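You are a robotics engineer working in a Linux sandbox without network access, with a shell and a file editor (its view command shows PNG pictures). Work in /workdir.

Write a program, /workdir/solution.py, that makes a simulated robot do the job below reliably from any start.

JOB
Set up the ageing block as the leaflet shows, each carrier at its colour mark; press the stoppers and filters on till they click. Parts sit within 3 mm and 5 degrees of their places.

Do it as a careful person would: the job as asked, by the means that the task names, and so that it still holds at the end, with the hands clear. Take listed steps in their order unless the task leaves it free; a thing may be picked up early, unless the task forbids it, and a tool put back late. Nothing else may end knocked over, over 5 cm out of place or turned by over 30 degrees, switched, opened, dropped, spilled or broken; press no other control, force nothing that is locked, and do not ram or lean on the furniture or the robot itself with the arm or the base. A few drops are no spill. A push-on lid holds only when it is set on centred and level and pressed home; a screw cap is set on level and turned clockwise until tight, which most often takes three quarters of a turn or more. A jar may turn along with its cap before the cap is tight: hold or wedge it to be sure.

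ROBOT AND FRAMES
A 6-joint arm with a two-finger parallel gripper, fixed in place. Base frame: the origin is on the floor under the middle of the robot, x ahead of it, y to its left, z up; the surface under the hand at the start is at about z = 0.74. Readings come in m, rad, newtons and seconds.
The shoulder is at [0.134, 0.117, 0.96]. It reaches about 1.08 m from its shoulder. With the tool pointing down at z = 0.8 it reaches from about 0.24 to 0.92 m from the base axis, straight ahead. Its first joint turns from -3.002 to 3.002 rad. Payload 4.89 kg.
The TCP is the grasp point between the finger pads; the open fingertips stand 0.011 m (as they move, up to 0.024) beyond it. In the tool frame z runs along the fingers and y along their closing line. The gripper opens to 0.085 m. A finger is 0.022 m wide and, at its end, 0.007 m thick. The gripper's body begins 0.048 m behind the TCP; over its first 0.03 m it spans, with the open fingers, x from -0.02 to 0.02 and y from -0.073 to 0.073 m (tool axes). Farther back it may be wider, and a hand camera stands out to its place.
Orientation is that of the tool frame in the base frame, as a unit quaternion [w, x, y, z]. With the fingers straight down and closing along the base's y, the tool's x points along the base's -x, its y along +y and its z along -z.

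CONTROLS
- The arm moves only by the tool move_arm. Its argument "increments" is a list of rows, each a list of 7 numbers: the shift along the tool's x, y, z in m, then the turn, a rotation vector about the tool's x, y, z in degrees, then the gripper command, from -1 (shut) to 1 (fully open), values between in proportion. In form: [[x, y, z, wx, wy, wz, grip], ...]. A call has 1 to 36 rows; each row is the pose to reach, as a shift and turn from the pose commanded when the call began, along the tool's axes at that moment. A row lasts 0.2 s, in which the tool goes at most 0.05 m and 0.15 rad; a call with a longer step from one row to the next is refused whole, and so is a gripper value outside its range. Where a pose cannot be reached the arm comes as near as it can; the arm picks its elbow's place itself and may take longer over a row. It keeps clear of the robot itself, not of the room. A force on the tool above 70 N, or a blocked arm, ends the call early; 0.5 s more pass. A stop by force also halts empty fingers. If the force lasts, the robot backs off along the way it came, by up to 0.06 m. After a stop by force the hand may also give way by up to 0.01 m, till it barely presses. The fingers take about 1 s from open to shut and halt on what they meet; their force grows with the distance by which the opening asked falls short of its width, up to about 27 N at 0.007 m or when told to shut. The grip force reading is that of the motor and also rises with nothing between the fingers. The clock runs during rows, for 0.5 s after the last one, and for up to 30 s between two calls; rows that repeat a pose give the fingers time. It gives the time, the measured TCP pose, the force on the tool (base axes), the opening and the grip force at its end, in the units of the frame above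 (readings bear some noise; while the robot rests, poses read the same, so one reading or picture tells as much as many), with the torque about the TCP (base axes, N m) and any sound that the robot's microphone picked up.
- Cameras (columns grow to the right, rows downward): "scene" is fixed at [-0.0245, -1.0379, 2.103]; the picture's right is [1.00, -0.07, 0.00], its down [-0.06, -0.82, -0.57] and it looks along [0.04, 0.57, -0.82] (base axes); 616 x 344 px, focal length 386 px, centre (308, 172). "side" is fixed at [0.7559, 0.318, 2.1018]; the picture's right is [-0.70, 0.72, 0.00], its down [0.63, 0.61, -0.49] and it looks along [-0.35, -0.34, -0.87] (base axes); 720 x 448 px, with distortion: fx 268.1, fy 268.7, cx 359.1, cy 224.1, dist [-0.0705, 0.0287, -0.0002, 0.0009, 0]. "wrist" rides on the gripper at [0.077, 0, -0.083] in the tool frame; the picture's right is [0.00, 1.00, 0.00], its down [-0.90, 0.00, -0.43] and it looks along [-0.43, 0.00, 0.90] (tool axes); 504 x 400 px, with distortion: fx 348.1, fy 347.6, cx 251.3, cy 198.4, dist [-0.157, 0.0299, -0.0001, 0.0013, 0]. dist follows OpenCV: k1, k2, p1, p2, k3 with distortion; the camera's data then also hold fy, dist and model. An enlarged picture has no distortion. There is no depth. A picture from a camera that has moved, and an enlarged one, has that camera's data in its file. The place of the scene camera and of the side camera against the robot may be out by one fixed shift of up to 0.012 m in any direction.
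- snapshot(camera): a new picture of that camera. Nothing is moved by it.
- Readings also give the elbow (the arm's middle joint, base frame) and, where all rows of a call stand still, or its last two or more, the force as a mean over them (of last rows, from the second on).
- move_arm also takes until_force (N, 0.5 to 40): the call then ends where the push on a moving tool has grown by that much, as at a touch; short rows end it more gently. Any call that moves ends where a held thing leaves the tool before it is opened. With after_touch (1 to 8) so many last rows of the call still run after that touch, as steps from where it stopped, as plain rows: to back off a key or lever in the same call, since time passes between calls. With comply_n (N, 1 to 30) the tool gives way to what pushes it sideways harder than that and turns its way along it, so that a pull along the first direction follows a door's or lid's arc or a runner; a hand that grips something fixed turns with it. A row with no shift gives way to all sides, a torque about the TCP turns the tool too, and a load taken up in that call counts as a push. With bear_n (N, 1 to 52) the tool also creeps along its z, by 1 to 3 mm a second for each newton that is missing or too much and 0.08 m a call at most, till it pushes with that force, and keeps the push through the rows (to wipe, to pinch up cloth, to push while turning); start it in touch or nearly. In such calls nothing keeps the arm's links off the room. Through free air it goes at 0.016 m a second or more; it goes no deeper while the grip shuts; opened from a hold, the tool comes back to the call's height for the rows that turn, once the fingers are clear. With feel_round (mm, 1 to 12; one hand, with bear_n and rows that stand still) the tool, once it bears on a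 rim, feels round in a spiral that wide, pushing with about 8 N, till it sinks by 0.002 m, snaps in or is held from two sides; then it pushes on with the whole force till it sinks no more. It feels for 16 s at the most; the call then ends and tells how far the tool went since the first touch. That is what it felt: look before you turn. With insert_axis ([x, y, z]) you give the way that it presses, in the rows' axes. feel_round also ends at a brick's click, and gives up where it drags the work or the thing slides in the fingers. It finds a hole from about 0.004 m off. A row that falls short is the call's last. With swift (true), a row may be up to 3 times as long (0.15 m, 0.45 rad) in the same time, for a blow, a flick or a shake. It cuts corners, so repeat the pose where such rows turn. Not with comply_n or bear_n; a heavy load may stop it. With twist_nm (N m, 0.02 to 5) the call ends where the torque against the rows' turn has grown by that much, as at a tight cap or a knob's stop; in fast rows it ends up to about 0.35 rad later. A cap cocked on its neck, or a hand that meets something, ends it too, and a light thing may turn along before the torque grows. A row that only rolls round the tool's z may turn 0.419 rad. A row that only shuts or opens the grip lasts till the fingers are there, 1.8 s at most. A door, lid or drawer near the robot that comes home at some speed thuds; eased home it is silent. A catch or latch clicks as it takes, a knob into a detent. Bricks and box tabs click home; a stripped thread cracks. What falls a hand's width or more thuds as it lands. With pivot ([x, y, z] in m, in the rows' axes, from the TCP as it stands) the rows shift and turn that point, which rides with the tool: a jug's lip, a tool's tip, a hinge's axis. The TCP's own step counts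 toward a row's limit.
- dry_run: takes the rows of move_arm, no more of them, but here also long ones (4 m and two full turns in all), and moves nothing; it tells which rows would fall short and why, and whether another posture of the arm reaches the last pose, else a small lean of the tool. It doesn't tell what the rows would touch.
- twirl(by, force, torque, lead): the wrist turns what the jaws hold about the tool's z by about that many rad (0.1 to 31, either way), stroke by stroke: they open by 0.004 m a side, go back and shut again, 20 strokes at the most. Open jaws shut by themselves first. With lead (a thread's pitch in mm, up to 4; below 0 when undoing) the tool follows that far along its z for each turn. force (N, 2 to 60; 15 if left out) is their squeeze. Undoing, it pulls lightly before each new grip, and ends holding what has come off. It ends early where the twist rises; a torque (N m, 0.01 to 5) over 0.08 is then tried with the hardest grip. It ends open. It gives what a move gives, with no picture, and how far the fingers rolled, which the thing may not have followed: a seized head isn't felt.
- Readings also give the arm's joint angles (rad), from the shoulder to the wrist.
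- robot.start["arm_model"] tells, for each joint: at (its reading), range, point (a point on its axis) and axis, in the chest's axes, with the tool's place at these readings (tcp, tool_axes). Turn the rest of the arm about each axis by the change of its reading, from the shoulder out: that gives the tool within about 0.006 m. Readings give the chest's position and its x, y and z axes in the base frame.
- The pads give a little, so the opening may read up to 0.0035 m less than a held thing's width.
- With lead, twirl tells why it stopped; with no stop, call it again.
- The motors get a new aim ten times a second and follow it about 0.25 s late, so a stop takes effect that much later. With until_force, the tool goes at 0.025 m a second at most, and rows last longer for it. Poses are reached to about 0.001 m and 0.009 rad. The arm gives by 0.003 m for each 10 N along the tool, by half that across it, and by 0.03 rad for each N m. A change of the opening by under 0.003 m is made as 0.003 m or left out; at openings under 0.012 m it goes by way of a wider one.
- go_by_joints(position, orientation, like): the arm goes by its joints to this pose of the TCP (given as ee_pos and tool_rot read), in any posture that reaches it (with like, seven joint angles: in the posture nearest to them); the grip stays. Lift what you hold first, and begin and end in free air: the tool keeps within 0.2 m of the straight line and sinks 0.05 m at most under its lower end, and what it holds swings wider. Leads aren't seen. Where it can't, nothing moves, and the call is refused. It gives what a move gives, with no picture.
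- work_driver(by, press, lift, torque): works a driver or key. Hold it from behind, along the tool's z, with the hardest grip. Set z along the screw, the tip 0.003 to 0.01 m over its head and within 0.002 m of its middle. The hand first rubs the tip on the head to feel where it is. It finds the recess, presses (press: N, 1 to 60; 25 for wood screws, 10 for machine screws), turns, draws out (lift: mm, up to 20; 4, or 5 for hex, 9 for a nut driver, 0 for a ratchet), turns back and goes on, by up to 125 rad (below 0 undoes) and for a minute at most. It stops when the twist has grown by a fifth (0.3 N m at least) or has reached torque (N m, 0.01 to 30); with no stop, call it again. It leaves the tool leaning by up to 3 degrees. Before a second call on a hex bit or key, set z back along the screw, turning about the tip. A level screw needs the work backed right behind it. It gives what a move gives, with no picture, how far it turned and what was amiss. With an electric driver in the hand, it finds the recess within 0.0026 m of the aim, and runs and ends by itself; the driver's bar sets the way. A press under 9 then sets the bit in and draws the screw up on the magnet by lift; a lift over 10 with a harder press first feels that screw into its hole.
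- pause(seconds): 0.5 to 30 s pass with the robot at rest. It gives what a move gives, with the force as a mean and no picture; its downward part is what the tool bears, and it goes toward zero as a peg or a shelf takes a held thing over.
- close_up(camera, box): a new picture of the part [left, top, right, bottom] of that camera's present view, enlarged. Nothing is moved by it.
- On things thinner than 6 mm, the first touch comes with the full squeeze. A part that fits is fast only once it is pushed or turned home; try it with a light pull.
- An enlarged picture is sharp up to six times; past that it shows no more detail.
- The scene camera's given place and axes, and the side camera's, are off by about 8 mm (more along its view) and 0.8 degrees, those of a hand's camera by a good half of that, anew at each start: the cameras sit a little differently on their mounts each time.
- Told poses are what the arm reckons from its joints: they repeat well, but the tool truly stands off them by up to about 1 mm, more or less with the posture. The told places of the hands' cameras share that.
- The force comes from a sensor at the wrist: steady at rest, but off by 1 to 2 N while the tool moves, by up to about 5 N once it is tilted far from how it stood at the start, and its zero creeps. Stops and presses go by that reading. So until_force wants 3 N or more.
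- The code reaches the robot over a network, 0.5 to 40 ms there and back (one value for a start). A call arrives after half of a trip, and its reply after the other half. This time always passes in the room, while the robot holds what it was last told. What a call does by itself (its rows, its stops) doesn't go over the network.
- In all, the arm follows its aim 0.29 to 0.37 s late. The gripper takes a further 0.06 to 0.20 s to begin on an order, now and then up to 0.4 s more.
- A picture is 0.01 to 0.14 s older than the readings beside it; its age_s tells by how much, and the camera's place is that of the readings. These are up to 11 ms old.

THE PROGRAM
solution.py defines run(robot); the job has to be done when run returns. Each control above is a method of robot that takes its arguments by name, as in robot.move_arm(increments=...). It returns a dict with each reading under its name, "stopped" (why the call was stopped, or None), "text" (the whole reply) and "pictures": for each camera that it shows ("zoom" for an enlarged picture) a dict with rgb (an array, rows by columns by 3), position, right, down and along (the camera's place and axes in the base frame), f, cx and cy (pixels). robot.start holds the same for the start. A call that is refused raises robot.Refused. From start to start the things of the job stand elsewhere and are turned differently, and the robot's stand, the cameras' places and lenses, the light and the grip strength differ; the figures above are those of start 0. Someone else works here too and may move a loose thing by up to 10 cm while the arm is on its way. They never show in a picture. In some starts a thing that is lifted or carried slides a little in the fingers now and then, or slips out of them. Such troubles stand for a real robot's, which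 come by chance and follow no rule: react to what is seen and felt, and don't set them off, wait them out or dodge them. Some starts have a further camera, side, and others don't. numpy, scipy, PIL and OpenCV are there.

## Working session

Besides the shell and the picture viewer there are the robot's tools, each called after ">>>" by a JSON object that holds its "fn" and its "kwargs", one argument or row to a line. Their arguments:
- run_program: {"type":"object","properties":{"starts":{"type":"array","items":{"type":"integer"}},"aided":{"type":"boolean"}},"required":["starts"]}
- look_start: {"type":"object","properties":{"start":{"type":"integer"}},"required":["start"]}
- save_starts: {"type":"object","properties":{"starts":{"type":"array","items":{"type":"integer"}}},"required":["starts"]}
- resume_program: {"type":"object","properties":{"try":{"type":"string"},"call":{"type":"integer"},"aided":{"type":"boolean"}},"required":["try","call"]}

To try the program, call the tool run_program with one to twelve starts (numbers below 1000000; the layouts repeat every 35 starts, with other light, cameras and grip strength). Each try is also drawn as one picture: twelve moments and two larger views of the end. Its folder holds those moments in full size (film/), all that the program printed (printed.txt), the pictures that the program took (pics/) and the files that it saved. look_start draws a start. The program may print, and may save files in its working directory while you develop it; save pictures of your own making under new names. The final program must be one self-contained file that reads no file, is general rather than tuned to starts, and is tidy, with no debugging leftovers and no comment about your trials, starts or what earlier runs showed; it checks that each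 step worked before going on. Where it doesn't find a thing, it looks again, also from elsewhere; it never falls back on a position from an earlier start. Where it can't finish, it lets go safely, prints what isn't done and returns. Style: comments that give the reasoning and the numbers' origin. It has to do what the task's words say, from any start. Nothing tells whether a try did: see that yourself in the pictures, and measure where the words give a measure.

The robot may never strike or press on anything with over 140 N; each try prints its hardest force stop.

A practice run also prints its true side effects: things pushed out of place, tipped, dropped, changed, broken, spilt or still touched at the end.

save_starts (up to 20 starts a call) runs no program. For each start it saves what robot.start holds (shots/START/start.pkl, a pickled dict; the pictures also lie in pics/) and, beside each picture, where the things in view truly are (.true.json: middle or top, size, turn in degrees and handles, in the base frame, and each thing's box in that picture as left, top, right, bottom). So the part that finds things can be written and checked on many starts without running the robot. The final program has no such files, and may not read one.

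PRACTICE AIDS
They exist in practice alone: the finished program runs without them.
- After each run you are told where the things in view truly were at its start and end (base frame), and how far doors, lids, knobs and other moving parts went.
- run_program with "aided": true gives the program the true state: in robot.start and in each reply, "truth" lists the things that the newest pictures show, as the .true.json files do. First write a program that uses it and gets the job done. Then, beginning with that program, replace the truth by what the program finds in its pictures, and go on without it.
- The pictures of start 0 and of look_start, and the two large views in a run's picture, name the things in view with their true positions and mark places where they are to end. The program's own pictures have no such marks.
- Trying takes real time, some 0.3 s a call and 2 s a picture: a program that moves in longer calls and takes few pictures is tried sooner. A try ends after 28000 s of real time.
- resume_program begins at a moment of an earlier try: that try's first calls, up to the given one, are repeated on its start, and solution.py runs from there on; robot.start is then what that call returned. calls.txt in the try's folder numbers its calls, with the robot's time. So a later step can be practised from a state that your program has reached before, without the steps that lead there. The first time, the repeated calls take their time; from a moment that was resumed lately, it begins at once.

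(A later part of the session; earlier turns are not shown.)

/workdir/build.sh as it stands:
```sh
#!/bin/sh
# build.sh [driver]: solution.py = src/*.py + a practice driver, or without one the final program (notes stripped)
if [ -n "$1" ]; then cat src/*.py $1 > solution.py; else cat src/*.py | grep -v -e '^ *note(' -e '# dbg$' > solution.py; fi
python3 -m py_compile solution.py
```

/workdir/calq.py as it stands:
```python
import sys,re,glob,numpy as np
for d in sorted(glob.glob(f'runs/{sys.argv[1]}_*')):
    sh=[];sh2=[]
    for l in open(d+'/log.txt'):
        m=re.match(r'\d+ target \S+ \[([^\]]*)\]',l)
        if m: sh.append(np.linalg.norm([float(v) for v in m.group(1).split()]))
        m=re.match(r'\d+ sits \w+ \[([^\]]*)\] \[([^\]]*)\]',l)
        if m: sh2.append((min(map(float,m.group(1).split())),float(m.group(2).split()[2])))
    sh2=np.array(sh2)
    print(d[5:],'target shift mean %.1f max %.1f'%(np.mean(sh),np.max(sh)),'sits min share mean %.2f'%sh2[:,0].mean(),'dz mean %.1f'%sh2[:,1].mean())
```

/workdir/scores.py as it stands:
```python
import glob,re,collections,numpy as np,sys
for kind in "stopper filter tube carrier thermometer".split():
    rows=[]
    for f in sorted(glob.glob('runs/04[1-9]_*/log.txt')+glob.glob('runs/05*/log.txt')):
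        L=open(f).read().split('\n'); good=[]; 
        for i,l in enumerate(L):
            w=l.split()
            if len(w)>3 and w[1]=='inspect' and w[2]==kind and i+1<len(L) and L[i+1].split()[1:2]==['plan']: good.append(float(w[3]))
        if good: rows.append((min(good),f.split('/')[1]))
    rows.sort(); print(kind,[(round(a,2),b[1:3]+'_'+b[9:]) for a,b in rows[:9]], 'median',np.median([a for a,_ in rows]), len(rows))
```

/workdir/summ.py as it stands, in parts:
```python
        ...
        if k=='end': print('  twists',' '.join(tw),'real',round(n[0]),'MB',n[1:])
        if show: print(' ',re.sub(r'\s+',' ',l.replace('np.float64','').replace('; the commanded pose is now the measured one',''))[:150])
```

>>> {"fn": "save_starts", "kwargs": {
  "starts": [4200,4235,4270,4305,4340,4375,4410,4445,4480,4515,4550,4585,4620,4655,4690,4725,4760,4795,4830,4865]
}}

```text
shots/4200: start.pkl, pics/000_scene.true.json, pics/000_wrist.true.json, pics/000_side.true.json
shots/4235: start.pkl, pics/000_scene.true.json, pics/000_wrist.true.json, pics/000_side.true.json
shots/4270: start.pkl, pics/000_scene.true.json, pics/000_wrist.true.json, pics/000_side.true.json
shots/4305: start.pkl, pics/000_scene.true.json, pics/000_wrist.true.json, pics/000_side.true.json
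shots/4340: start.pkl, pics/000_scene.true.json, pics/000_wrist.true.json, pics/000_side.true.json
shots/4375: start.pkl, pics/000_scene.true.json, pics/000_wrist.true.json, pics/000_side.true.json
shots/4410: start.pkl, pics/000_scene.true.json, pics/000_wrist.true.json, pics/000_side.true.json
shots/4445: start.pkl, pics/000_scene.true.json, pics/000_wrist.true.json, pics/000_side.true.json
shots/4480: start.pkl, pics/000_scene.true.json, pics/000_wrist.true.json, pics/000_side.true.json
shots/4515: start.pkl, pics/000_scene.true.json, pics/000_wrist.true.json, pics/000_side.true.json
shots/4550: start.pkl, pics/000_scene.true.json, pics/000_wrist.true.json, pics/000_side.true.json
shots/4585: start.pkl, pics/000_scene.true.json, pics/000_wrist.true.json, pics/000_side.true.json
shots/4620: start.pkl, pics/000_scene.true.json, pics/000_wrist.true.json, pics/000_side.true.json
shots/4655: start.pkl, pics/000_scene.true.json, pics/000_wrist.true.json, pics/000_side.true.json
shots/4690: start.pkl, pics/000_scene.true.json, pics/000_wrist.true.json, pics/000_side.true.json
shots/4725: start.pkl, pics/000_scene.true.json, pics/000_wrist.true.json, pics/000_side.true.json
shots/4760: start.pkl, pics/000_scene.true.json, pics/000_wrist.true.json, pics/000_side.true.json
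shots/4795: start.pkl, pics/000_scene.true.json, pics/000_wrist.true.json, pics/000_side.true.json
shots/4830: start.pkl, pics/000_scene.true.json, pics/000_wrist.true.json, pics/000_side.true.json
shots/4865: start.pkl, pics/000_scene.true.json, pics/000_wrist.true.json, pics/000_side.true.json
```

>>> {"fn": "save_starts", "kwargs": {
  "starts": [4225,4260,4295,4330,4365,4400,4435,4470,4505,4540,4575,4610,4645,4680,4715,4750,4785,4820,4855,4890]
}}

```text
shots/4225: start.pkl, pics/000_scene.true.json, pics/000_wrist.true.json, pics/000_side.true.json
shots/4260: start.pkl, pics/000_scene.true.json, pics/000_wrist.true.json, pics/000_side.true.json
shots/4295: start.pkl, pics/000_scene.true.json, pics/000_wrist.true.json, pics/000_side.true.json
shots/4330: start.pkl, pics/000_scene.true.json, pics/000_wrist.true.json, pics/000_side.true.json
shots/4365: start.pkl, pics/000_scene.true.json, pics/000_wrist.true.json, pics/000_side.true.json
shots/4400: start.pkl, pics/000_scene.true.json, pics/000_wrist.true.json, pics/000_side.true.json
shots/4435: start.pkl, pics/000_scene.true.json, pics/000_wrist.true.json, pics/000_side.true.json
shots/4470: start.pkl, pics/000_scene.true.json, pics/000_wrist.true.json, pics/000_side.true.json
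shots/4505: start.pkl, pics/000_scene.true.json, pics/000_wrist.true.json, pics/000_side.true.json
shots/4540: start.pkl, pics/000_scene.true.json, pics/000_wrist.true.json, pics/000_side.true.json
shots/4575: start.pkl, pics/000_scene.true.json, pics/000_wrist.true.json, pics/000_side.true.json
shots/4610: start.pkl, pics/000_scene.true.json, pics/000_wrist.true.json, pics/000_side.true.json
shots/4645: start.pkl, pics/000_scene.true.json, pics/000_wrist.true.json, pics/000_side.true.json
shots/4680: start.pkl, pics/000_scene.true.json, pics/000_wrist.true.json, pics/000_side.true.json
shots/4715: start.pkl, pics/000_scene.true.json, pics/000_wrist.true.json, pics/000_side.true.json
shots/4750: start.pkl, pics/000_scene.true.json, pics/000_wrist.true.json, pics/000_side.true.json
shots/4785: start.pkl, pics/000_scene.true.json, pics/000_wrist.true.json, pics/000_side.true.json
shots/4820: start.pkl, pics/000_scene.true.json, pics/000_wrist.true.json, pics/000_side.true.json
shots/4855: start.pkl, pics/000_scene.true.json, pics/000_wrist.true.json, pics/000_side.true.json
shots/4890: start.pkl, pics/000_scene.true.json, pics/000_wrist.true.json, pics/000_side.true.json
```

>>> {"fn": "save_starts", "kwargs": {
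  "starts": [4207,4242,4277,4312,4347,4382,4417,4452,4487,4522,4557,4592,4627,4662,4697,4732,4767,4802,4837,4872]
}}

```text
shots/4207: start.pkl, pics/000_scene.true.json, pics/000_wrist.true.json, pics/000_side.true.json
shots/4242: start.pkl, pics/000_scene.true.json, pics/000_wrist.true.json, pics/000_side.true.json
shots/4277: start.pkl, pics/000_scene.true.json, pics/000_wrist.true.json, pics/000_side.true.json
shots/4312: start.pkl, pics/000_scene.true.json, pics/000_wrist.true.json, pics/000_side.true.json
shots/4347: start.pkl, pics/000_scene.true.json, pics/000_wrist.true.json, pics/000_side.true.json
shots/4382: start.pkl, pics/000_scene.true.json, pics/000_wrist.true.json, pics/000_side.true.json
shots/4417: start.pkl, pics/000_scene.true.json, pics/000_wrist.true.json, pics/000_side.true.json
shots/4452: start.pkl, pics/000_scene.true.json, pics/000_wrist.true.json, pics/000_side.true.json
shots/4487: start.pkl, pics/000_scene.true.json, pics/000_wrist.true.json, pics/000_side.true.json
shots/4522: start.pkl, pics/000_scene.true.json, pics/000_wrist.true.json, pics/000_side.true.json
shots/4557: start.pkl, pics/000_scene.true.json, pics/000_wrist.true.json, pics/000_side.true.json
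shots/4592: start.pkl, pics/000_scene.true.json, pics/000_wrist.true.json, pics/000_side.true.json
shots/4627: start.pkl, pics/000_scene.true.json, pics/000_wrist.true.json, pics/000_side.true.json
shots/4662: start.pkl, pics/000_scene.true.json, pics/000_wrist.true.json, pics/000_side.true.json
shots/4697: start.pkl, pics/000_scene.true.json, pics/000_wrist.true.json, pics/000_side.true.json
shots/4732: start.pkl, pics/000_scene.true.json, pics/000_wrist.true.json, pics/000_side.true.json
shots/4767: start.pkl, pics/000_scene.true.json, pics/000_wrist.true.json, pics/000_side.true.json
shots/4802: start.pkl, pics/000_scene.true.json, pics/000_wrist.true.json, pics/000_side.true.json
shots/4837: start.pkl, pics/000_scene.true.json, pics/000_wrist.true.json, pics/000_side.true.json
shots/4872: start.pkl, pics/000_scene.true.json, pics/000_wrist.true.json, pics/000_side.true.json
```

>>> {"fn": "save_starts", "kwargs": {
  "starts": [4213,4248,4283,4318,4353,4388,4423,4458,4493,4528,4563,4598,4633,4668,4703,4738,4773,4808,4843,4878]
}}

```text
shots/4213: start.pkl, pics/000_scene.true.json, pics/000_wrist.true.json, pics/000_side.true.json
shots/4248: start.pkl, pics/000_scene.true.json, pics/000_wrist.true.json, pics/000_side.true.json
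shots/4283: start.pkl, pics/000_scene.true.json, pics/000_wrist.true.json, pics/000_side.true.json
shots/4318: start.pkl, pics/000_scene.true.json, pics/000_wrist.true.json, pics/000_side.true.json
shots/4353: start.pkl, pics/000_scene.true.json, pics/000_wrist.true.json, pics/000_side.true.json
shots/4388: start.pkl, pics/000_scene.true.json, pics/000_wrist.true.json, pics/000_side.true.json
shots/4423: start.pkl, pics/000_scene.true.json, pics/000_wrist.true.json, pics/000_side.true.json
shots/4458: start.pkl, pics/000_scene.true.json, pics/000_wrist.true.json, pics/000_side.true.json
shots/4493: start.pkl, pics/000_scene.true.json, pics/000_wrist.true.json, pics/000_side.true.json
shots/4528: start.pkl, pics/000_scene.true.json, pics/000_wrist.true.json, pics/000_side.true.json
shots/4563: start.pkl, pics/000_scene.true.json, pics/000_wrist.true.json, pics/000_side.true.json
shots/4598: start.pkl, pics/000_scene.true.json, pics/000_wrist.true.json, pics/000_side.true.json
shots/4633: start.pkl, pics/000_scene.true.json, pics/000_wrist.true.json, pics/000_side.true.json
shots/4668: start.pkl, pics/000_scene.true.json, pics/000_wrist.true.json, pics/000_side.true.json
shots/4703: start.pkl, pics/000_scene.true.json, pics/000_wrist.true.json, pics/000_side.true.json
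shots/4738: start.pkl, pics/000_scene.true.json, pics/000_wrist.true.json, pics/000_side.true.json
shots/4773: start.pkl, pics/000_scene.true.json, pics/000_wrist.true.json, pics/000_side.true.json
shots/4808: start.pkl, pics/000_scene.true.json, pics/000_wrist.true.json, pics/000_side.true.json
shots/4843: start.pkl, pics/000_scene.true.json, pics/000_wrist.true.json, pics/000_side.true.json
shots/4878: start.pkl, pics/000_scene.true.json, pics/000_wrist.true.json, pics/000_side.true.json
```

```bash
cd /workdir; cat > extremes.py <<'E'
import glob,cv2,numpy as np,os,collections
by=collections.defaultdict(list)
for d in glob.glob('shots/4???'):
    s=int(d[6:]); im=cv2.imread(d+'/pics/000_wrist.png').astype(np.float32); c=im[60:260,60:440]
    m=np.median(c.reshape(-1,3),0); g=c.mean(2)
    noise=np.median(np.abs(g-cv2.GaussianBlur(g,(0,0),1.0)))/m.mean()*100
    sharp=np.percentile(np.abs(cv2.Laplacian(cv2.GaussianBlur(g,(0,0),.7),cv2.CV_32F)),99.5)/np.percentile(np.abs(cv2.Laplacian(cv2.GaussianBlur(g,(0,0),2.5),cv2.CV_32F)),99.5)
    by[s%35].append((s,m.mean(),np.log(m[2]/m[0]),np.log(m[1]/np.sqrt(m[0]*m[2])),noise,sharp))
pick=[]
for l,r in by.items():
    r=np.array(r); print('layout',l)
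    for k,n in enumerate('bright warm green noise sharp'.split(),1):
        o=np.argsort(r[:,k]); print('  ',n,[(int(r[i,0]),round(r[i,k],2)) for i in (o[0],o[1],o[-2],o[-1])])
    o=np.argsort(r[:,1]); pick+=[int(r[o[0],0]),int(r[o[-1],0])]
    o=np.argsort(r[:,5]); pick+=[int(r[o[0],0])]
    o=np.argsort(r[:,4]); pick+=[int(r[o[-1],0])]
ims=[]
for s in pick:
    im=cv2.resize(cv2.imread(f'shots/{s}/pics/000_wrist.png'),None,fx=.65,fy=.65,interpolation=cv2.INTER_AREA); cv2.putText(im,str(s),(3,16),0,.6,(0,0,255),2); ims.append(im)
cv2.imwrite('pics/m.png',np.vstack([np.hstack(ims[i:i+4]) for i in range(0,16,4)]))
E
python extremes.py | sed 's/np.float64//g'; ./build.sh drv/log.py
```

```text
layout 25
   bright [(4680, (52.67)), (4785, (60.33)), (4750, (141.0)), (4260, (147.33))]
   warm [(4435, (-0.12)), (4295, (-0.12)), (4645, (0.17)), (4505, (0.19))]
   green [(4295, (-0.0)), (4330, (0.01)), (4645, (0.1)), (4505, (0.12))]
   noise [(4575, (0.33)), (4855, (0.37)), (4540, (1.12)), (4890, (1.37))]
   sharp [(4610, (4.43)), (4435, (4.53)), (4820, (7.24)), (4505, (7.88))]
layout 0
   bright [(4865, (61.0)), (4760, (63.0)), (4725, (170.0)), (4830, (173.0))]
   warm [(4865, (-0.17)), (4550, (-0.15)), (4515, (0.16)), (4235, (0.24))]
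   green [(4445, (0.01)), (4200, (0.01)), (4515, (0.09)), (4235, (0.12))]
   noise [(4830, (0.26)), (4725, (0.34)), (4620, (1.24)), (4865, (1.85))]
   sharp [(4655, (4.12)), (4445, (4.25)), (4725, (7.66)), (4515, (8.5))]
layout 13
   bright [(4458, (68.67)), (4388, (74.67)), (4318, (146.83)), (4283, (163.33))]
   warm [(4843, (-0.15)), (4458, (-0.15)), (4633, (0.09)), (4598, (0.15))]
   green [(4213, (-0.03)), (4458, (-0.01)), (4563, (0.03)), (4703, (0.03))]
   noise [(4808, (0.31)), (4248, (0.35)), (4388, (1.63)), (4458, (1.65))]
   sharp [(4493, (3.83)), (4738, (3.85)), (4283, (6.96)), (4353, (7.57))]
layout 7
   bright [(4522, (50.0)), (4277, (59.33)), (4627, (148.33)), (4312, (175.0))]
   warm [(4697, (-0.1)), (4732, (-0.09)), (4312, (0.21)), (4627, (0.26))]
   green [(4697, (-0.01)), (4207, (-0.01)), (4627, (0.1)), (4592, (0.12))]
   noise [(4312, (0.3)), (4557, (0.41)), (4522, (1.53)), (4767, (1.72))]
   sharp [(4662, (4.17)), (4872, (4.41)), (4522, (6.99)), (4697, (8.06))]
```

View /workdir/pics/m.png

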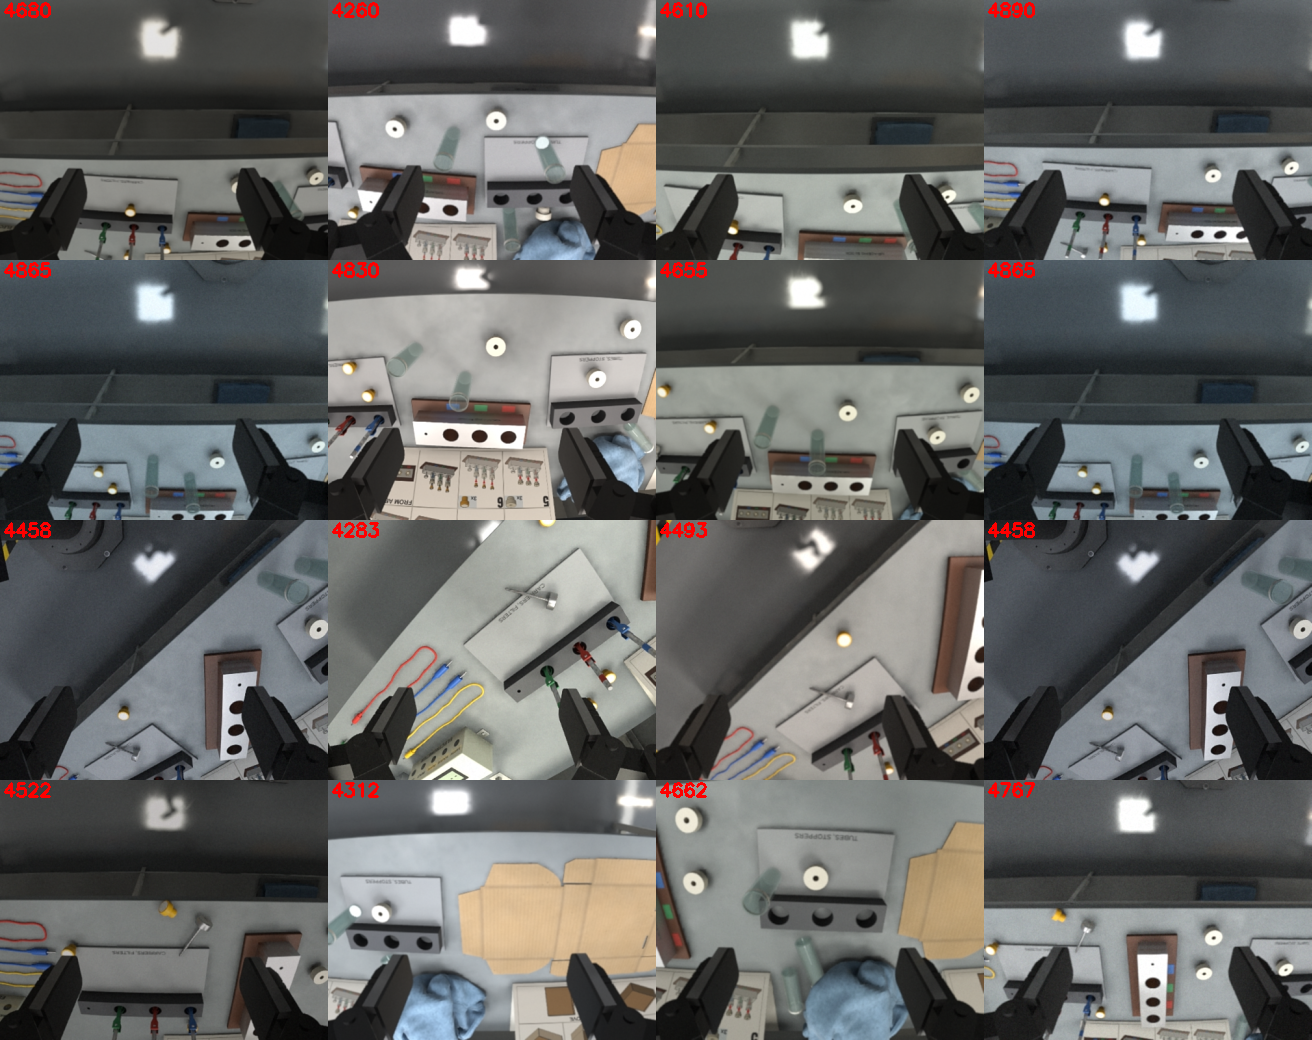

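>>> {"fn": "run_program", "kwargs": {
  "starts": [4865,4458,4522,4610,4655,4830,4283,4312]
}}

```text
start 4865: the program ran to its end; ended at 1281 s after 615 calls; force stops 0; side effects: none; picture: runs/052_start4865/film.png
truly, at the start (base frame, m): ageing block middle [0.823, -0.208, 0.768], turned -93.0 degrees; ageing tube middle [0.871, 0.21, 0.756], turned 137.0 degrees; specimen carrier middle [0.8, -0.475, 0.823], turned -88.0 degrees; ageing tube middle [0.716, -0.216, 0.795], turned -30.0 degrees; specimen carrier middle [0.803, -0.545, 0.823], turned -88.0 degrees; ageing tube middle [0.654, -0.312, 0.795], turned -180.0 degrees; specimen carrier middle [0.798, -0.405, 0.823], turned -88.0 degrees; dial thermometer middle [0.798, -0.638, 0.753], turned -104.0 degrees; bored stopper middle [0.705, 0.049, 0.762], turned 76.0 degrees; air filter middle [0.745, -0.423, 0.76], turned -110.0 degrees; bored stopper middle [0.644, -0.153, 0.754], turned 85.0 degrees; air filter middle [0.597, -0.547, 0.752], turned 179.0 degrees; bored stopper middle [0.604, 0.107, 0.754], turned 146.0 degrees; air filter middle [0.682, -0.452, 0.76], turned -110.0 degrees
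truly, at the end (base frame, m): ageing block middle [0.823, -0.208, 0.768], turned -93.0 degrees; ageing tube middle [0.822, -0.246, 0.807], turned 83.0 degrees; specimen carrier middle [0.828, -0.127, 0.831], turned -93.0 degrees; ageing tube middle [0.828, -0.126, 0.807], turned -17.0 degrees; specimen carrier middle [0.824, -0.186, 0.831], turned -92.0 degrees; ageing tube middle [0.824, -0.186, 0.807], turned -167.0 degrees; specimen carrier middle [0.823, -0.246, 0.831], turned -92.0 degrees; dial thermometer middle [0.82, -0.299, 0.795], turned 57.0 degrees; bored stopper middle [0.828, -0.126, 0.862], turned 64.0 degrees; air filter middle [0.823, -0.246, 0.906], turned -97.0 degrees; bored stopper middle [0.824, -0.186, 0.862], turned 89.0 degrees; air filter middle [0.824, -0.186, 0.906], turned -147.0 degrees; bored stopper middle [0.822, -0.246, 0.862], turned 132.0 degrees; air filter middle [0.828, -0.127, 0.906], turned -83.0 degrees
truly, parts that move: brown kit box lid turns from 90 (shut) to 0 (open) degrees: -0 at the start, -0 to -0 on the way, -0 at the end; brown kit box right lid wing turns from 90 (shut) to 0 (open) degrees: 0 at the start, 0 to 0 on the way, 0 at the end; brown kit box lid flap turns from 90 (shut) to 0 (open) degrees: -0 at the start, -0 to -0 on the way, -0 at the end; brown kit box left lid wing turns from 90 (shut) to 0 (open) degrees: 0 at the start, 0 to 0 on the way, 0 at the end
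stopper for bore 3: the fingers didn't get hold of the stopper
All is set up.

start 4458: the program ran to its end; ended at 1107 s after 543 calls; force stops 0; side effects: none; picture: runs/052_start4458/film.png
truly, at the start (base frame, m): ageing block middle [0.433, 0.551, 0.768], turned -174.0 degrees; ageing tube middle [0.169, 0.58, 0.795], turned -86.0 degrees; specimen carrier middle [0.649, 0.394, 0.823], turned -48.0 degrees; ageing tube middle [0.175, 0.785, 0.803], turned -1.0 degrees; specimen carrier middle [0.695, 0.342, 0.823], turned -48.0 degrees; ageing tube middle [0.143, 0.643, 0.795], turned -58.0 degrees; specimen carrier middle [0.602, 0.446, 0.823], turned -48.0 degrees; dial thermometer middle [0.564, 0.305, 0.753], turned 166.0 degrees; bored stopper middle [0.094, 0.717, 0.754], turned 148.0 degrees; air filter middle [0.793, 0.453, 0.752], turned 20.0 degrees; bored stopper middle [0.214, 0.722, 0.762], turned -48.0 degrees; air filter middle [0.445, 0.323, 0.752], turned -104.0 degrees; bored stopper middle [0.246, 0.679, 0.762], turned 143.0 degrees; air filter middle [0.721, 0.476, 0.752], turned -49.0 degrees
truly, at the end (base frame, m): ageing block middle [0.433, 0.551, 0.768], turned -174.0 degrees; ageing tube middle [0.515, 0.56, 0.807], turned -111.0 degrees; specimen carrier middle [0.515, 0.56, 0.831], turned -174.0 degrees; ageing tube middle [0.454, 0.554, 0.807], turned -28.0 degrees; specimen carrier middle [0.454, 0.554, 0.831], turned -174.0 degrees; ageing tube middle [0.394, 0.548, 0.807], turned -79.0 degrees; specimen carrier middle [0.395, 0.547, 0.831], turned -174.0 degrees; dial thermometer middle [0.343, 0.543, 0.796], turned -140.0 degrees; bored stopper middle [0.394, 0.548, 0.862], turned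 133.0 degrees; air filter middle [0.515, 0.56, 0.906], turned 40.0 degrees; bored stopper middle [0.515, 0.56, 0.862], turned -79.0 degrees; air filter middle [0.454, 0.554, 0.906], turned -83.0 degrees; bored stopper middle [0.454, 0.554, 0.862], turned 110.0 degrees; air filter middle [0.395, 0.547, 0.906], turned -28.0 degrees
truly, parts that move: brown kit box right lid wing turns from 90 (shut) to 0 (open) degrees: 0 at the start, 0 to 0 on the way, 0 at the end; brown kit box lid flap turns from 90 (shut) to 0 (open) degrees: 0 at the start, 0 to 0 on the way, 0 at the end
All is set up.

start 4522: the program ran to its end; ended at 1229 s after 585 calls; force stops 0; side effects: none; picture: runs/052_start4522/film.png
truly, at the start (base frame, m): ageing block middle [0.689, -0.261, 0.768], turned -179.0 degrees; ageing tube middle [0.818, 0.043, 0.756], turned 106.0 degrees; specimen carrier middle [0.721, -0.479, 0.823], turned -90.0 degrees; ageing tube middle [0.892, 0.003, 0.755], turned 94.0 degrees; specimen carrier middle [0.721, -0.549, 0.823], turned -90.0 degrees; ageing tube middle [0.649, -0.018, 0.803], turned -166.0 degrees; specimen carrier middle [0.721, -0.409, 0.823], turned -90.0 degrees; dial thermometer middle [0.567, -0.414, 0.753], turned -118.0 degrees; bored stopper middle [0.644, 0.053, 0.762], turned 95.0 degrees; air filter middle [0.8, -0.397, 0.752], turned -139.0 degrees; bored stopper middle [0.653, -0.144, 0.754], turned -71.0 degrees; air filter middle [0.512, -0.456, 0.751], turned 134.0 degrees; bored stopper middle [0.555, -0.135, 0.754], turned -104.0 degrees; air filter middle [0.592, -0.633, 0.76], turned 40.0 degrees; carrier board middle [0.676, -0.509, 0.759], turned -90.0 degrees; blue plug middle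 [0.606, -0.701, 0.746], turned 1.0 degrees
truly, at the end (base frame, m): ageing block middle [0.689, -0.261, 0.768], turned -179.0 degrees; ageing tube middle [0.712, -0.261, 0.807], turned 71.0 degrees; specimen carrier middle [0.772, -0.258, 0.831], turned -178.0 degrees; ageing tube middle [0.651, -0.261, 0.807], turned 54.0 degrees; specimen carrier middle [0.713, -0.261, 0.831], turned -178.0 degrees; ageing tube middle [0.772, -0.258, 0.807], turned -180.0 degrees; specimen carrier middle [0.652, -0.262, 0.831], turned -180.0 degrees; dial thermometer middle [0.598, -0.263, 0.795], turned 62.0 degrees; bored stopper middle [0.712, -0.261, 0.862], turned 76.0 degrees; air filter middle [0.772, -0.258, 0.906], turned -130.0 degrees; bored stopper middle [0.651, -0.261, 0.862], turned -84.0 degrees; air filter middle [0.652, -0.262, 0.906], turned -173.0 degrees; bored stopper middle [0.772, -0.258, 0.862], turned -96.0 degrees; air filter middle [0.712, -0.261, 0.906], turned 63.0 degrees; carrier board middle [0.676, -0.509, 0.759], turned -90.0 degrees; blue plug middle [0.606, -0.701, 0.746], turned 1.0 degrees
truly, parts that move: brown kit box lid flap turns from 90 (shut) to 0 (open) degrees: 0 at the start, 0 to 0 on the way, 0 at the end
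All is set up.

start 4610: the program ran to its end; ended at 1201 s after 586 calls; force stops 0; side effects: none; picture: runs/052_start4610/film.png
truly, at the start (base frame, m): ageing block middle [0.823, -0.145, 0.768], turned -95.0 degrees; ageing tube middle [0.878, 0.063, 0.795], turned -18.0 degrees; specimen carrier middle [0.775, -0.405, 0.823], turned -93.0 degrees; ageing tube middle [0.695, 0.121, 0.803], turned 141.0 degrees; specimen carrier middle [0.771, -0.475, 0.823], turned -93.0 degrees; ageing tube middle [0.679, -0.053, 0.795], turned -91.0 degrees; specimen carrier middle [0.78, -0.335, 0.823], turned -93.0 degrees; dial thermometer middle [0.953, -0.535, 0.749], turned 156.0 degrees; bored stopper middle [0.875, 0.143, 0.756], turned 127.0 degrees; air filter middle [0.731, -0.411, 0.76], turned 61.0 degrees; bored stopper middle [0.642, 0.03, 0.754], turned -27.0 degrees; air filter middle [0.931, -0.436, 0.752], turned -147.0 degrees; bored stopper middle [0.658, -0.159, 0.754], turned 70.0 degrees; air filter middle [0.894, -0.325, 0.752], turned -150.0 degrees
truly, at the end (base frame, m): ageing block middle [0.823, -0.145, 0.768], turned -95.0 degrees; ageing tube middle [0.825, -0.122, 0.807], turned -32.0 degrees; specimen carrier middle [0.83, -0.064, 0.831], turned -93.0 degrees; ageing tube middle [0.831, -0.064, 0.807], turned 128.0 degrees; specimen carrier middle [0.824, -0.122, 0.831], turned -94.0 degrees; ageing tube middle [0.82, -0.183, 0.807], turned -97.0 degrees; specimen carrier middle [0.821, -0.183, 0.831], turned -94.0 degrees; dial thermometer middle [0.814, -0.235, 0.796], turned 109.0 degrees; bored stopper middle [0.82, -0.183, 0.862], turned 106.0 degrees; air filter middle [0.824, -0.122, 0.906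], turned 79.0 degrees; bored stopper middle [0.825, -0.122, 0.862], turned -42.0 degrees; air filter middle [0.821, -0.183, 0.906], turned -137.0 degrees; bored stopper middle [0.831, -0.064, 0.862], turned 91.0 degrees; air filter middle [0.83, -0.064, 0.906], turned -133.0 degrees
truly, parts that move: brown kit box right lid wing turns from 90 (shut) to 0 (open) degrees: 0 at the start, 0 to 0 on the way, 0 at the end; brown kit box lid turns from 90 (shut) to 0 (open) degrees: 0 at the start, 0 to 0 on the way, 0 at the end; brown kit box lid flap turns from 90 (shut) to 0 (open) degrees: 0 at the start, 0 to 0 on the way, 0 at the end
All is set up.

start 4655: the program ran to its end; ended at 1125 s after 547 calls; force stops 0; side effects: none; picture: runs/052_start4655/film.png
truly, at the start (base frame, m): ageing block middle [0.823, -0.208, 0.768], turned -93.0 degrees; ageing tube middle [0.871, 0.21, 0.756], turned 137.0 degrees; specimen carrier middle [0.8, -0.475, 0.823], turned -88.0 degrees; ageing tube middle [0.716, -0.216, 0.795], turned -30.0 degrees; specimen carrier middle [0.803, -0.545, 0.823], turned -88.0 degrees; ageing tube middle [0.654, -0.312, 0.795], turned -180.0 degrees; specimen carrier middle [0.798, -0.405, 0.823], turned -88.0 degrees; dial thermometer middle [0.798, -0.638, 0.753], turned -104.0 degrees; bored stopper middle [0.705, 0.049, 0.762], turned 76.0 degrees; air filter middle [0.745, -0.423, 0.76], turned -110.0 degrees; bored stopper middle [0.644, -0.153, 0.754], turned 85.0 degrees; air filter middle [0.597, -0.547, 0.752], turned 179.0 degrees; bored stopper middle [0.604, 0.107, 0.754], turned 146.0 degrees; air filter middle [0.682, -0.452, 0.76], turned -110.0 degrees
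truly, at the end (base frame, m): ageing block middle [0.823, -0.208, 0.768], turned -93.0 degrees; ageing tube middle [0.822, -0.246, 0.807], turned 93.0 degrees; specimen carrier middle [0.828, -0.126, 0.831], turned -91.0 degrees; ageing tube middle [0.828, -0.127, 0.807], turned -11.0 degrees; specimen carrier middle [0.825, -0.188, 0.831], turned -92.0 degrees; ageing tube middle [0.825, -0.187, 0.807], turned -172.0 degrees; specimen carrier middle [0.822, -0.247, 0.831], turned -92.0 degrees; dial thermometer middle [0.818, -0.297, 0.795], turned 52.0 degrees; bored stopper middle [0.828, -0.127, 0.862], turned 65.0 degrees; air filter middle [0.822, -0.247, 0.906], turned -97.0 degrees; bored stopper middle [0.825, -0.187, 0.862], turned 88.0 degrees; air filter middle [0.825, -0.188, 0.906], turned -155.0 degrees; bored stopper middle [0.822, -0.246, 0.862], turned 122.0 degrees; air filter middle [0.828, -0.126, 0.906], turned -82.0 degrees
truly, parts that move: brown kit box lid turns from 90 (shut) to 0 (open) degrees: -0 at the start, -0 to -0 on the way, -0 at the end; brown kit box right lid wing turns from 90 (shut) to 0 (open) degrees: 0 at the start, 0 to 0 on the way, 0 at the end; brown kit box lid flap turns from 90 (shut) to 0 (open) degrees: -0 at the start, -0 to -0 on the way, -0 at the end; brown kit box left lid wing turns from 90 (shut) to 0 (open) degrees: 0 at the start, 0 to 0 on the way, 0 at the end
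All is set up.

start 4830: the program ran to its end; ended at 1175 s after 604 calls; force stops 0; side effects: none; picture: runs/052_start4830/film.png
truly, at the start (base frame, m): ageing block middle [0.823, -0.208, 0.768], turned -93.0 degrees; ageing tube middle [0.871, 0.21, 0.756], turned 137.0 degrees; specimen carrier middle [0.8, -0.475, 0.823], turned -88.0 degrees; ageing tube middle [0.716, -0.216, 0.795], turned -30.0 degrees; specimen carrier middle [0.803, -0.545, 0.823], turned -88.0 degrees; ageing tube middle [0.654, -0.312, 0.795], turned -180.0 degrees; specimen carrier middle [0.798, -0.405, 0.823], turned -88.0 degrees; dial thermometer middle [0.798, -0.638, 0.753], turned -104.0 degrees; bored stopper middle [0.705, 0.049, 0.762], turned 76.0 degrees; air filter middle [0.745, -0.423, 0.76], turned -110.0 degrees; bored stopper middle [0.644, -0.153, 0.754], turned 85.0 degrees; air filter middle [0.597, -0.547, 0.752], turned 179.0 degrees; bored stopper middle [0.604, 0.107, 0.754], turned 146.0 degrees; air filter middle [0.682, -0.452, 0.76], turned -110.0 degrees; tube board middle [0.746, 0.067, 0.759], turned -87.0 degrees
truly, at the end (base frame, m): ageing block middle [0.823, -0.208, 0.768], turned -93.0 degrees; ageing tube middle [0.822, -0.247, 0.807], turned 115.0 degrees; specimen carrier middle [0.828, -0.127, 0.831], turned -91.0 degrees; ageing tube middle [0.827, -0.127, 0.807], turned -23.0 degrees; specimen carrier middle [0.825, -0.188, 0.831], turned -92.0 degrees; ageing tube middle [0.825, -0.187, 0.807], turned -165.0 degrees; specimen carrier middle [0.823, -0.247, 0.831], turned -91.0 degrees; dial thermometer middle [0.819, -0.299, 0.796], turned 58.0 degrees; bored stopper middle [0.827, -0.127,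 0.862], turned 48.0 degrees; air filter middle [0.825, -0.188, 0.906], turned -90.0 degrees; bored stopper middle [0.825, -0.187, 0.862], turned 88.0 degrees; air filter middle [0.822, -0.247, 0.906], turned -154.0 degrees; bored stopper middle [0.822, -0.247, 0.862], turned 131.0 degrees; air filter middle [0.828, -0.127, 0.906], turned -83.0 degrees; tube board middle [0.746, 0.067, 0.759], turned -87.0 degrees
truly, parts that move: brown kit box lid turns from 90 (shut) to 0 (open) degrees: -0 at the start, -0 to -0 on the way, -0 at the end; brown kit box right lid wing turns from 90 (shut) to 0 (open) degrees: 0 at the start, 0 to 0 on the way, 0 at the end; brown kit box lid flap turns from 90 (shut) to 0 (open) degrees: -0 at the start, -0 to -0 on the way, -0 at the end; brown kit box left lid wing turns from 90 (shut) to 0 (open) degrees: 0 at the start, 0 to 0 on the way, 0 at the end
stopper for bore 1: the stopper is no longer where it was
All is set up.

start 4283: the program ran to its end; ended at 1167 s after 597 calls; force stops 0; side effects: none; picture: runs/052_start4283/film.png
truly, at the start (base frame, m): ageing block middle [0.433, 0.551, 0.768], turned -174.0 degrees; ageing tube middle [0.169, 0.58, 0.795], turned -86.0 degrees; specimen carrier middle [0.649, 0.394, 0.823], turned -48.0 degrees; ageing tube middle [0.175, 0.785, 0.803], turned -1.0 degrees; specimen carrier middle [0.695, 0.342, 0.823], turned -48.0 degrees; ageing tube middle [0.143, 0.643, 0.795], turned -58.0 degrees; specimen carrier middle [0.602, 0.446, 0.823], turned -48.0 degrees; dial thermometer middle [0.564, 0.305, 0.753], turned 166.0 degrees; bored stopper middle [0.094, 0.717, 0.754], turned 148.0 degrees; air filter middle [0.793, 0.453, 0.752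], turned 20.0 degrees; bored stopper middle [0.214, 0.722, 0.762], turned -48.0 degrees; air filter middle [0.445, 0.323, 0.752], turned -104.0 degrees; bored stopper middle [0.246, 0.679, 0.762], turned 143.0 degrees; air filter middle [0.721, 0.476, 0.752], turned -49.0 degrees; carrier board middle [0.635, 0.342, 0.759], turned -48.0 degrees; blue plug middle [0.712, 0.145, 0.746], turned 46.0 degrees
truly, at the end (base frame, m): ageing block middle [0.433, 0.551, 0.768], turned -174.0 degrees; ageing tube middle [0.514, 0.559, 0.807], turned -112.0 degrees; specimen carrier middle [0.514, 0.559, 0.831], turned -173.0 degrees; ageing tube middle [0.456, 0.554, 0.807], turned -31.0 degrees; specimen carrier middle [0.455, 0.555, 0.831], turned -174.0 degrees; ageing tube middle [0.395, 0.548, 0.807], turned -82.0 degrees; specimen carrier middle [0.395, 0.549, 0.831], turned -175.0 degrees; dial thermometer middle [0.343, 0.542, 0.796], turned -142.0 degrees; bored stopper middle [0.514, 0.559, 0.862], turned 105.0 degrees; air filter middle [0.455, 0.555, 0.906], turned 42.0 degrees; bored stopper middle [0.456, 0.554, 0.862], turned -71.0 degrees; air filter middle [0.514, 0.559, 0.906], turned -90.0 degrees; bored stopper middle [0.395, 0.548, 0.862], turned 125.0 degrees; air filter middle [0.395, 0.549, 0.906], turned -15.0 degrees; carrier board middle [0.635, 0.342, 0.759], turned -48.0 degrees; blue plug middle [0.712, 0.145, 0.746], turned 46.0 degrees
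truly, parts that move: brown kit box right lid wing turns from 90 (shut) to 0 (open) degrees: 0 at the start, 0 to 0 on the way, 0 at the end; brown kit box right back ear turns from 90 (shut) to 0 (open) degrees: 0 at the start, 0 to 0 on the way, 0 at the end; brown kit box lid flap turns from 90 (shut) to 0 (open) degrees: 0 at the start, 0 to 0 on the way, 0 at the end
filter for bore 1: the filter is no longer where it was
All is set up.

start 4312: the program ran to its end; ended at 1235 s after 579 calls; force stops 0; side effects: none; picture: runs/052_start4312/film.png
truly, at the start (base frame, m): ageing block middle [0.689, -0.261, 0.768], turned -179.0 degrees; ageing tube middle [0.818, 0.044, 0.756], turned 106.0 degrees; specimen carrier middle [0.721, -0.479, 0.823], turned -90.0 degrees; ageing tube middle [0.892, 0.003, 0.755], turned 94.0 degrees; specimen carrier middle [0.721, -0.549, 0.823], turned -90.0 degrees; ageing tube middle [0.649, -0.017, 0.803], turned -166.0 degrees; specimen carrier middle [0.721, -0.409, 0.823], turned -90.0 degrees; dial thermometer middle [0.567, -0.414, 0.753], turned -118.0 degrees; bored stopper middle [0.644, 0.053, 0.762], turned 95.0 degrees; air filter middle [0.801, -0.397, 0.752], turned -139.0 degrees; bored stopper middle [0.653, -0.143, 0.754], turned -71.0 degrees; air filter middle [0.512, -0.456, 0.751], turned 134.0 degrees; bored stopper middle [0.555, -0.135, 0.754], turned -104.0 degrees; air filter middle [0.592, -0.633, 0.76], turned 40.0 degrees; brown kit box right lid wing middle [0.582, 0.327, 0.741], turned to 0.0 degrees (shut 90.0, open 0.0); brown kit box lid flap middle [0.69, 0.227, 0.741], turned to 0.0 degrees (shut 90.0, open 0.0)
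truly, at the end (base frame, m): ageing block middle [0.689, -0.261, 0.768], turned -179.0 degrees; ageing tube middle [0.712, -0.26, 0.807], turned 82.0 degrees; specimen carrier middle [0.771, -0.26, 0.831], turned -177.0 degrees; ageing tube middle [0.652, -0.262, 0.807], turned 60.0 degrees; specimen carrier middle [0.712, -0.261, 0.831], turned -178.0 degrees; ageing tube middle [0.771, -0.259, 0.807], turned -178.0 degrees; specimen carrier middle [0.652, -0.263, 0.831], turned -179.0 degrees; dial thermometer middle [0.6, -0.262, 0.796], turned 51.0 degrees; bored stopper middle [0.712, -0.26, 0.862], turned 77.0 degrees; air filter middle [0.771, -0.26, 0.906], turned -130.0 degrees; bored stopper middle [0.652, -0.262, 0.862], turned -77.0 degrees; air filter middle [0.652, -0.262, 0.906], turned 145.0 degrees; bored stopper middle [0.771, -0.259, 0.862], turned -95.0 degrees; air filter middle [0.712, -0.261, 0.906], turned 64.0 degrees; brown kit box right lid wing middle [0.582, 0.327, 0.741], turned to 0.0 degrees (shut 90.0, open 0.0); brown kit box lid flap middle [0.69, 0.227, 0.741], turned to 0.0 degrees (shut 90.0, open 0.0)
truly, parts that move: brown kit box right lid wing turns from 90 (shut) to 0 (open) degrees: 0 at the start, 0 to 0 on the way, 0 at the end; brown kit box lid flap turns from 90 (shut) to 0 (open) degrees: 0 at the start, 0 to 0 on the way, 0 at the end
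All is set up.
```

```bash
cd /workdir; rm -rf src_run052; cp -r src src_run052; python summ.py 052 | grep -v doubtful | grep -vE "set down|plan " | cut -c1-150; python calq.py 052; python scores.py; grep -B8 -A8 TROUBLE runs/052_start4865/log.txt | cut -c1-170
```

```text
== runs/052_start4283
  350 sits thermometer [0.91 0.919] [-0.4 -0.292 -0.489] 2.732 [n005] 
  536 held carrier 0.8791 [0.955 1.647 3.868] [ 0.059 0.338 -0.34 ] first 0.8791 other 0.8726 [n023] 
  601 held carrier 0.8311 [0.746 1.471 3.549] [ 0.021 0.421 -1.893] first 0.8311 other 0.8194 [n029] 
  664 held carrier 0.8197 [1.256 2.138 2.09 ] [-0.106 0.518 -0.397] first 0.8197 other 0.8138 [n035] 
  720 held stopper 0.8769 [ 0.635 -0.285 1.538] [-0.038 0.205 0.007] first 0.8769 other 0.8772 [n041] 
  926 hover filter [0.084] 0.0001311 True [n064] 
  926 TROUBLE the filter is no longer where it was 
  942 inspect filter 0.01504 [0.789 0.439 0.751] 89.09 0.0282 
  1135 held filter 0.7862 [-0.279 0.175 -1.474] [ 0.027 -0.047 0.001] first 0.7862 other 0.7575 [n079] 
  twists 1.0 0.3 0.1 1.0 0.5 -9.3 9.1 -0.2 0.9 0.4 -0.6 real 910 MB [344.0]
== runs/052_start4312
  281 inspect tube 0.3707 [ 0.858 -0.96 0.786] 114.8 0.1349 
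  289 inspect tube 0.4148 [ 0.792 -0.886 0.792] 136.6 0.1267 
  359 held thermometer 0.9314 [-1.175 -1.621 -1.465] [ 0.088 0.048 -0.046] first 0.9314 other 0.9317 [n003] 
  547 held tube 0.7853 [-1.246 -0.853 -1.093] [ 0.035 0.235 -0.052] first 0.7853 other 0.805 [n015] 
  660 held tube 0.7913 [-1.43 -0.538 -0.565] [ 0.024 -0.642 -0.007] first 0.7913 other 0.7896 [n022] 
  711 held carrier 0.8558 [ 0.637 1.119 -1.209] [ 0.061 0.271 -0.66 ] first 0.8558 other 0.8704 [n027] 
  771 held carrier 0.8453 [0.143 1.475 0.435] [ 0.133 0.143 -0.824] first 0.8453 other 0.8783 [n033] 
  831 held carrier 0.8308 [ 0.307 1.347 -1.851] [ 0.196 0.318 -0.07 ] first 0.8308 other 0.8398 [n039] 
  892 held stopper 0.903 [ 1.319 0.02 -1.333] [ 0.001 2.372 -0.014] first 0.8859 other 0.903 [n045] 
  twists 0.8 0.5 -0.0 1.7 0.5 0.0 1.9 1.1 -0.3 real 988 MB [334.0]
== runs/052_start4458
  547 held carrier 0.8167 [1.67 0.418 4.66 ] [-0.303 0.622 -0.947] first 0.8167 other 0.8087 [n023] 
  613 held carrier 0.8138 [ 1.43 -0.012 4.044] [-0.426 0.752 -2.284] first 0.8138 other 0.8315 [n029] 
  678 held carrier 0.8514 [0.94 0.455 3.438] [-0.245 0.676 -2.537] first 0.8514 other 0.8471 [n035] 
  759 held stopper 0.7536 [ 2.179 -0.17 -1.145] [-0.046 1.338 0.052] first 0.7255 other 0.7536 [n043] 
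  twists 2.0 0.5 4.1 -0.7 3.4 0.3 0.1 0.5 0.3 0.2 0.3 real 895 MB [332.0]
== runs/052_start4522
  276 inspect tube 0.3801 [ 0.792 -0.884 0.793] 136.1 0.1294 
  366 held thermometer 0.9081 [0.065 2.243 0.515] [-0.235 -0.598 0.024] first 0.9081 other 0.8956 [n003] 
  539 held tube 0.7943 [-0.888 1.422 -1.323] [-0.054 0.533 0.097] first 0.7943 other 0.7698 [n015] 
  657 held tube 0.5936 [ 3.919 1.209 -0.568] [-0.137 -5.883 -0.094] first 0.5551 other 0.5936 [n022] 
  660 held tube 0.6374 [-2.658 -0.294 -2.32 ] [0.045 4.026 0.105] first 0.5805 other 0.6374 [n023] 
  790 held carrier 0.8622 [ 0.278 -1.5 -1.65 ] [-0.2 0.099 -0.698] first 0.8622 other 0.8627 [n036] 
  848 held carrier 0.8907 [ 0.903 -0.092 1.66 ] [-0.073 0.158 0.323] first 0.8907 other 0.8891 [n042] 
  twists 5.0 0.3 0.6 -0.3 0.5 0.9 -0.9 0.4 0.5 -0.9 real 1005 MB [332.0]
== runs/052_start4610
  341 taken thermometer 0.8257 [-1.17 -2.482 0.279] [ 0. -0. 0.] [0.005 0. ] [n004] 
  406 held thermometer 0.8512 [-1.3 -2.528 -1.527] [-0.047 -0.037 0.023] first 0.8512 other 0.8627 [n007] 
  435 sits thermometer [0.926 0.946] [-2.177 -1.568 -0.079] 2.09 [n009] 
  811 held stopper 0.9286 [ 2.001 0.183 -1.217] [ 0.078 2.222 -0.144] first 0.8728 other 0.9286 [n045] 
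  940 taken stopper 0.2898 [-0.468 -0.751 0.04 ] [-0.013 -0.001 -0.185] [0.015 0.013] [n058] 
  twists 1.3 0.6 0.7 1.8 0.5 0.7 2.0 0.8 0.8 real 839 MB [333.0]
== runs/052_start4655
  316 held thermometer 0.9173 [-0.37 -2.528 -0.965] [ 0.021 0.485 -0.024] first 0.9173 other 0.9173 [n003] 
  541 held tube 0.7756 [ 0.139 -1.761 0.456] [-0.009 -0.226 0.005] first 0.7756 other 0.7827 [n020] 
  591 held carrier 0.8467 [ 0.007 0.055 -0.564] [ 0.257 0.261 -11.235] first 0.8467 other 0.848 [n025] 
  652 held carrier 0.8331 [0.209 0.118 0.07 ] [-0.586 0.239 -6.105] first 0.8331 other 0.8163 [n031] 
  twists 1.2 0.9 0.8 1.1 0.9 1.2 1.1 0.3 1.1 real 818 MB [334.0]
== runs/052_start4830
  306 held thermometer 0.9765 [-0.306 -2.032 -0.722] [-0.073 0.274 0.057] first 0.9765 other 0.9747 [n003] 
  573 held carrier 0.9193 [ 0.014 -0.383 0. ] [ 0.192 0.085 -5.235] first 0.9193 other 0.9192 [n025] 
  737 hover stopper [0.042] 7.572e-05 True [n041] 
  737 TROUBLE the stopper is no longer where it was 
  751 inspect stopper 0.07706 [0.693 0.058 0.765] 69.48 0.02798 
  835 held stopper 0.9304 [ 2.102 -0.039 -1.523] [ 0.061 3.261 -0.121] first 0.8995 other 0.9304 [n046] 
  889 held stopper 0.9325 [ 0.385 -0.017 3.175] [ 0.018 -1.291 0.02 ] first 0.9325 other 0.9341 [n051] 
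  952 held stopper 0.9856 [ 1.961 -0.246 -2.347] [ 0.063 3.066 -0.143] first 0.9687 other 0.9856 [n058] 
  twists 0.7 0.7 -0.2 1.2 0.6 3.5 1.7 1.2 0.7 1.5 real 848 MB [340.0]
== runs/052_start4865
  353 held thermometer 0.8639 [-0.856 -1.482 -2.541] [-0.047 0.629 0.058] first 0.8639 other 0.873 [n003] 
  580 held tube 0.6711 [-0.435 -1.091 1.63 ] [-0.059 0.686 0.146] first 0.6707 other 0.6711 [n020] 
  951 TROUBLE the fingers didn't get hold of the stopper 
  965 inspect stopper 0.01699 [0.617 0.113 0.753] 6.725 0.01591 
  twists -0.1 1.0 1.1 0.1 -0.3 1.1 5.0 0.8 -0.3 1.1 0.6 real 916 MB [381.0]
052_start4283 target shift mean 0.5 max 1.4 sits min share mean 0.80 dz mean -0.3
052_start4312 target shift mean 0.4 max 0.8 sits min share mean 0.81 dz mean -0.2
052_start4458 target shift mean 0.5 max 1.8 sits min share mean 0.76 dz mean 0.0
052_start4522 target shift mean 0.6 max 1.2 sits min share mean 0.78 dz mean -0.4
052_start4610 target shift mean 0.4 max 0.8 sits min share mean 0.78 dz mean 0.3
052_start4655 target shift mean 0.3 max 0.8 sits min share mean 0.79 dz mean -0.1
052_start4830 target shift mean 0.4 max 1.0 sits min share mean 0.84 dz mean 0.3
052_start4865 target shift mean 0.4 max 1.3 sits min share mean 0.71 dz mean 0.2
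stopper [(0.73, '45_1110'), (0.74, '47_3206'), (0.77, '46_2125'), (0.82, '41_1060'), (0.85, '46_2110'), (0.9, '47_3155'), (0.9, '41_1056'), (0.92, '47_3158'), (0.93, '52_4458')] median 0.9738 39
filter [(1.06, '47_3206'), (1.06, '41_1071'), (1.07, '46_2114'), (1.07, '46_2121'), (1.08, '52_4522'), (1.09, '45_1104'), (1.12, '41_1056'), (1.12, '45_1083'), (1.13, '47_3155')] median 1.145 39
tube [(0.79, '46_2106'), (0.8, '41_1060'), (0.81, '52_4458'), (0.84, '47_3157'), (0.87, '52_4522'), (0.87, '46_2110'), (0.88, '41_1056'), (0.88, '52_4312'), (0.89, '46_2114')] median 0.9578 39
carrier [(0.8, '41_1061'), (0.81, '52_4522'), (0.82, '41_1062'), (0.83, '45_1078'), (0.83, '46_2107'), (0.83, '52_4458'), (0.84, '41_1060'), (0.84, '45_1104'), (0.84, '52_4283')] median 0.8684 39
thermometer [(0.44, '52_4283'), (0.48, '47_3184'), (0.48, '41_1059'), (0.49, '45_1080'), (0.49, '52_4522'), (0.49, '47_3155'), (0.49, '52_4458'), (0.5, '47_3158'), (0.5, '45_1084')] median 0.543 39
908 !! snap stopped in row 12: the force on the tool changed by as much as was asked; the commanded pose now lies on the row's line, as far along as the tool got [ 0.825 
908 push 22 -0.69 [-0.4 -0.7  1.3] 0.0336 True 
923 sits stopper [0.844 0.855] [ 0.443 -0.276 -0.217] 0.2154 [n054]
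926 twist 1.133 0.6871 [-0.914  0.657  0.411] 62 31.05 [n055]
936 inspect stopper 1.026 [0.605 0.106 0.754] 0.1513 0.0003044 
936 plan stopper 0.09171 True 0 0.1513 6.613e-06 
943 hover stopper [0.873] 0.0002656 True [n056]
948 grip stopper 0.0305 0.036 0 0.1 [-0.5 -0.7  0.7] 
951 TROUBLE the fingers didn't get hold of the stopper 
965 inspect stopper 0.01699 [0.617 0.113 0.753] 6.725 0.01591 
999 candidate stopper 1.255 [0.588 0.162 0.754] 
1018 inspect stopper 1.037 [0.588 0.162 0.754] 0.3074 0.001268 
1026 inspect stopper 1.029 [0.588 0.162 0.754] 0.4016 0.0003075 
1026 plan stopper 0.09222 True 0 0.4016 6.613e-06 
1030 hover stopper [0.874] 0.0002171 True [n057]
1035 grip stopper 0.0331 0.036 0 8.1 [-1.  -0.2  1.2] 
1035 taken stopper 0.8549 [-0.067 -1.102  0.   ] [-0.151  0.008 -0.108] [0.006 0.02 ] [n058]
```

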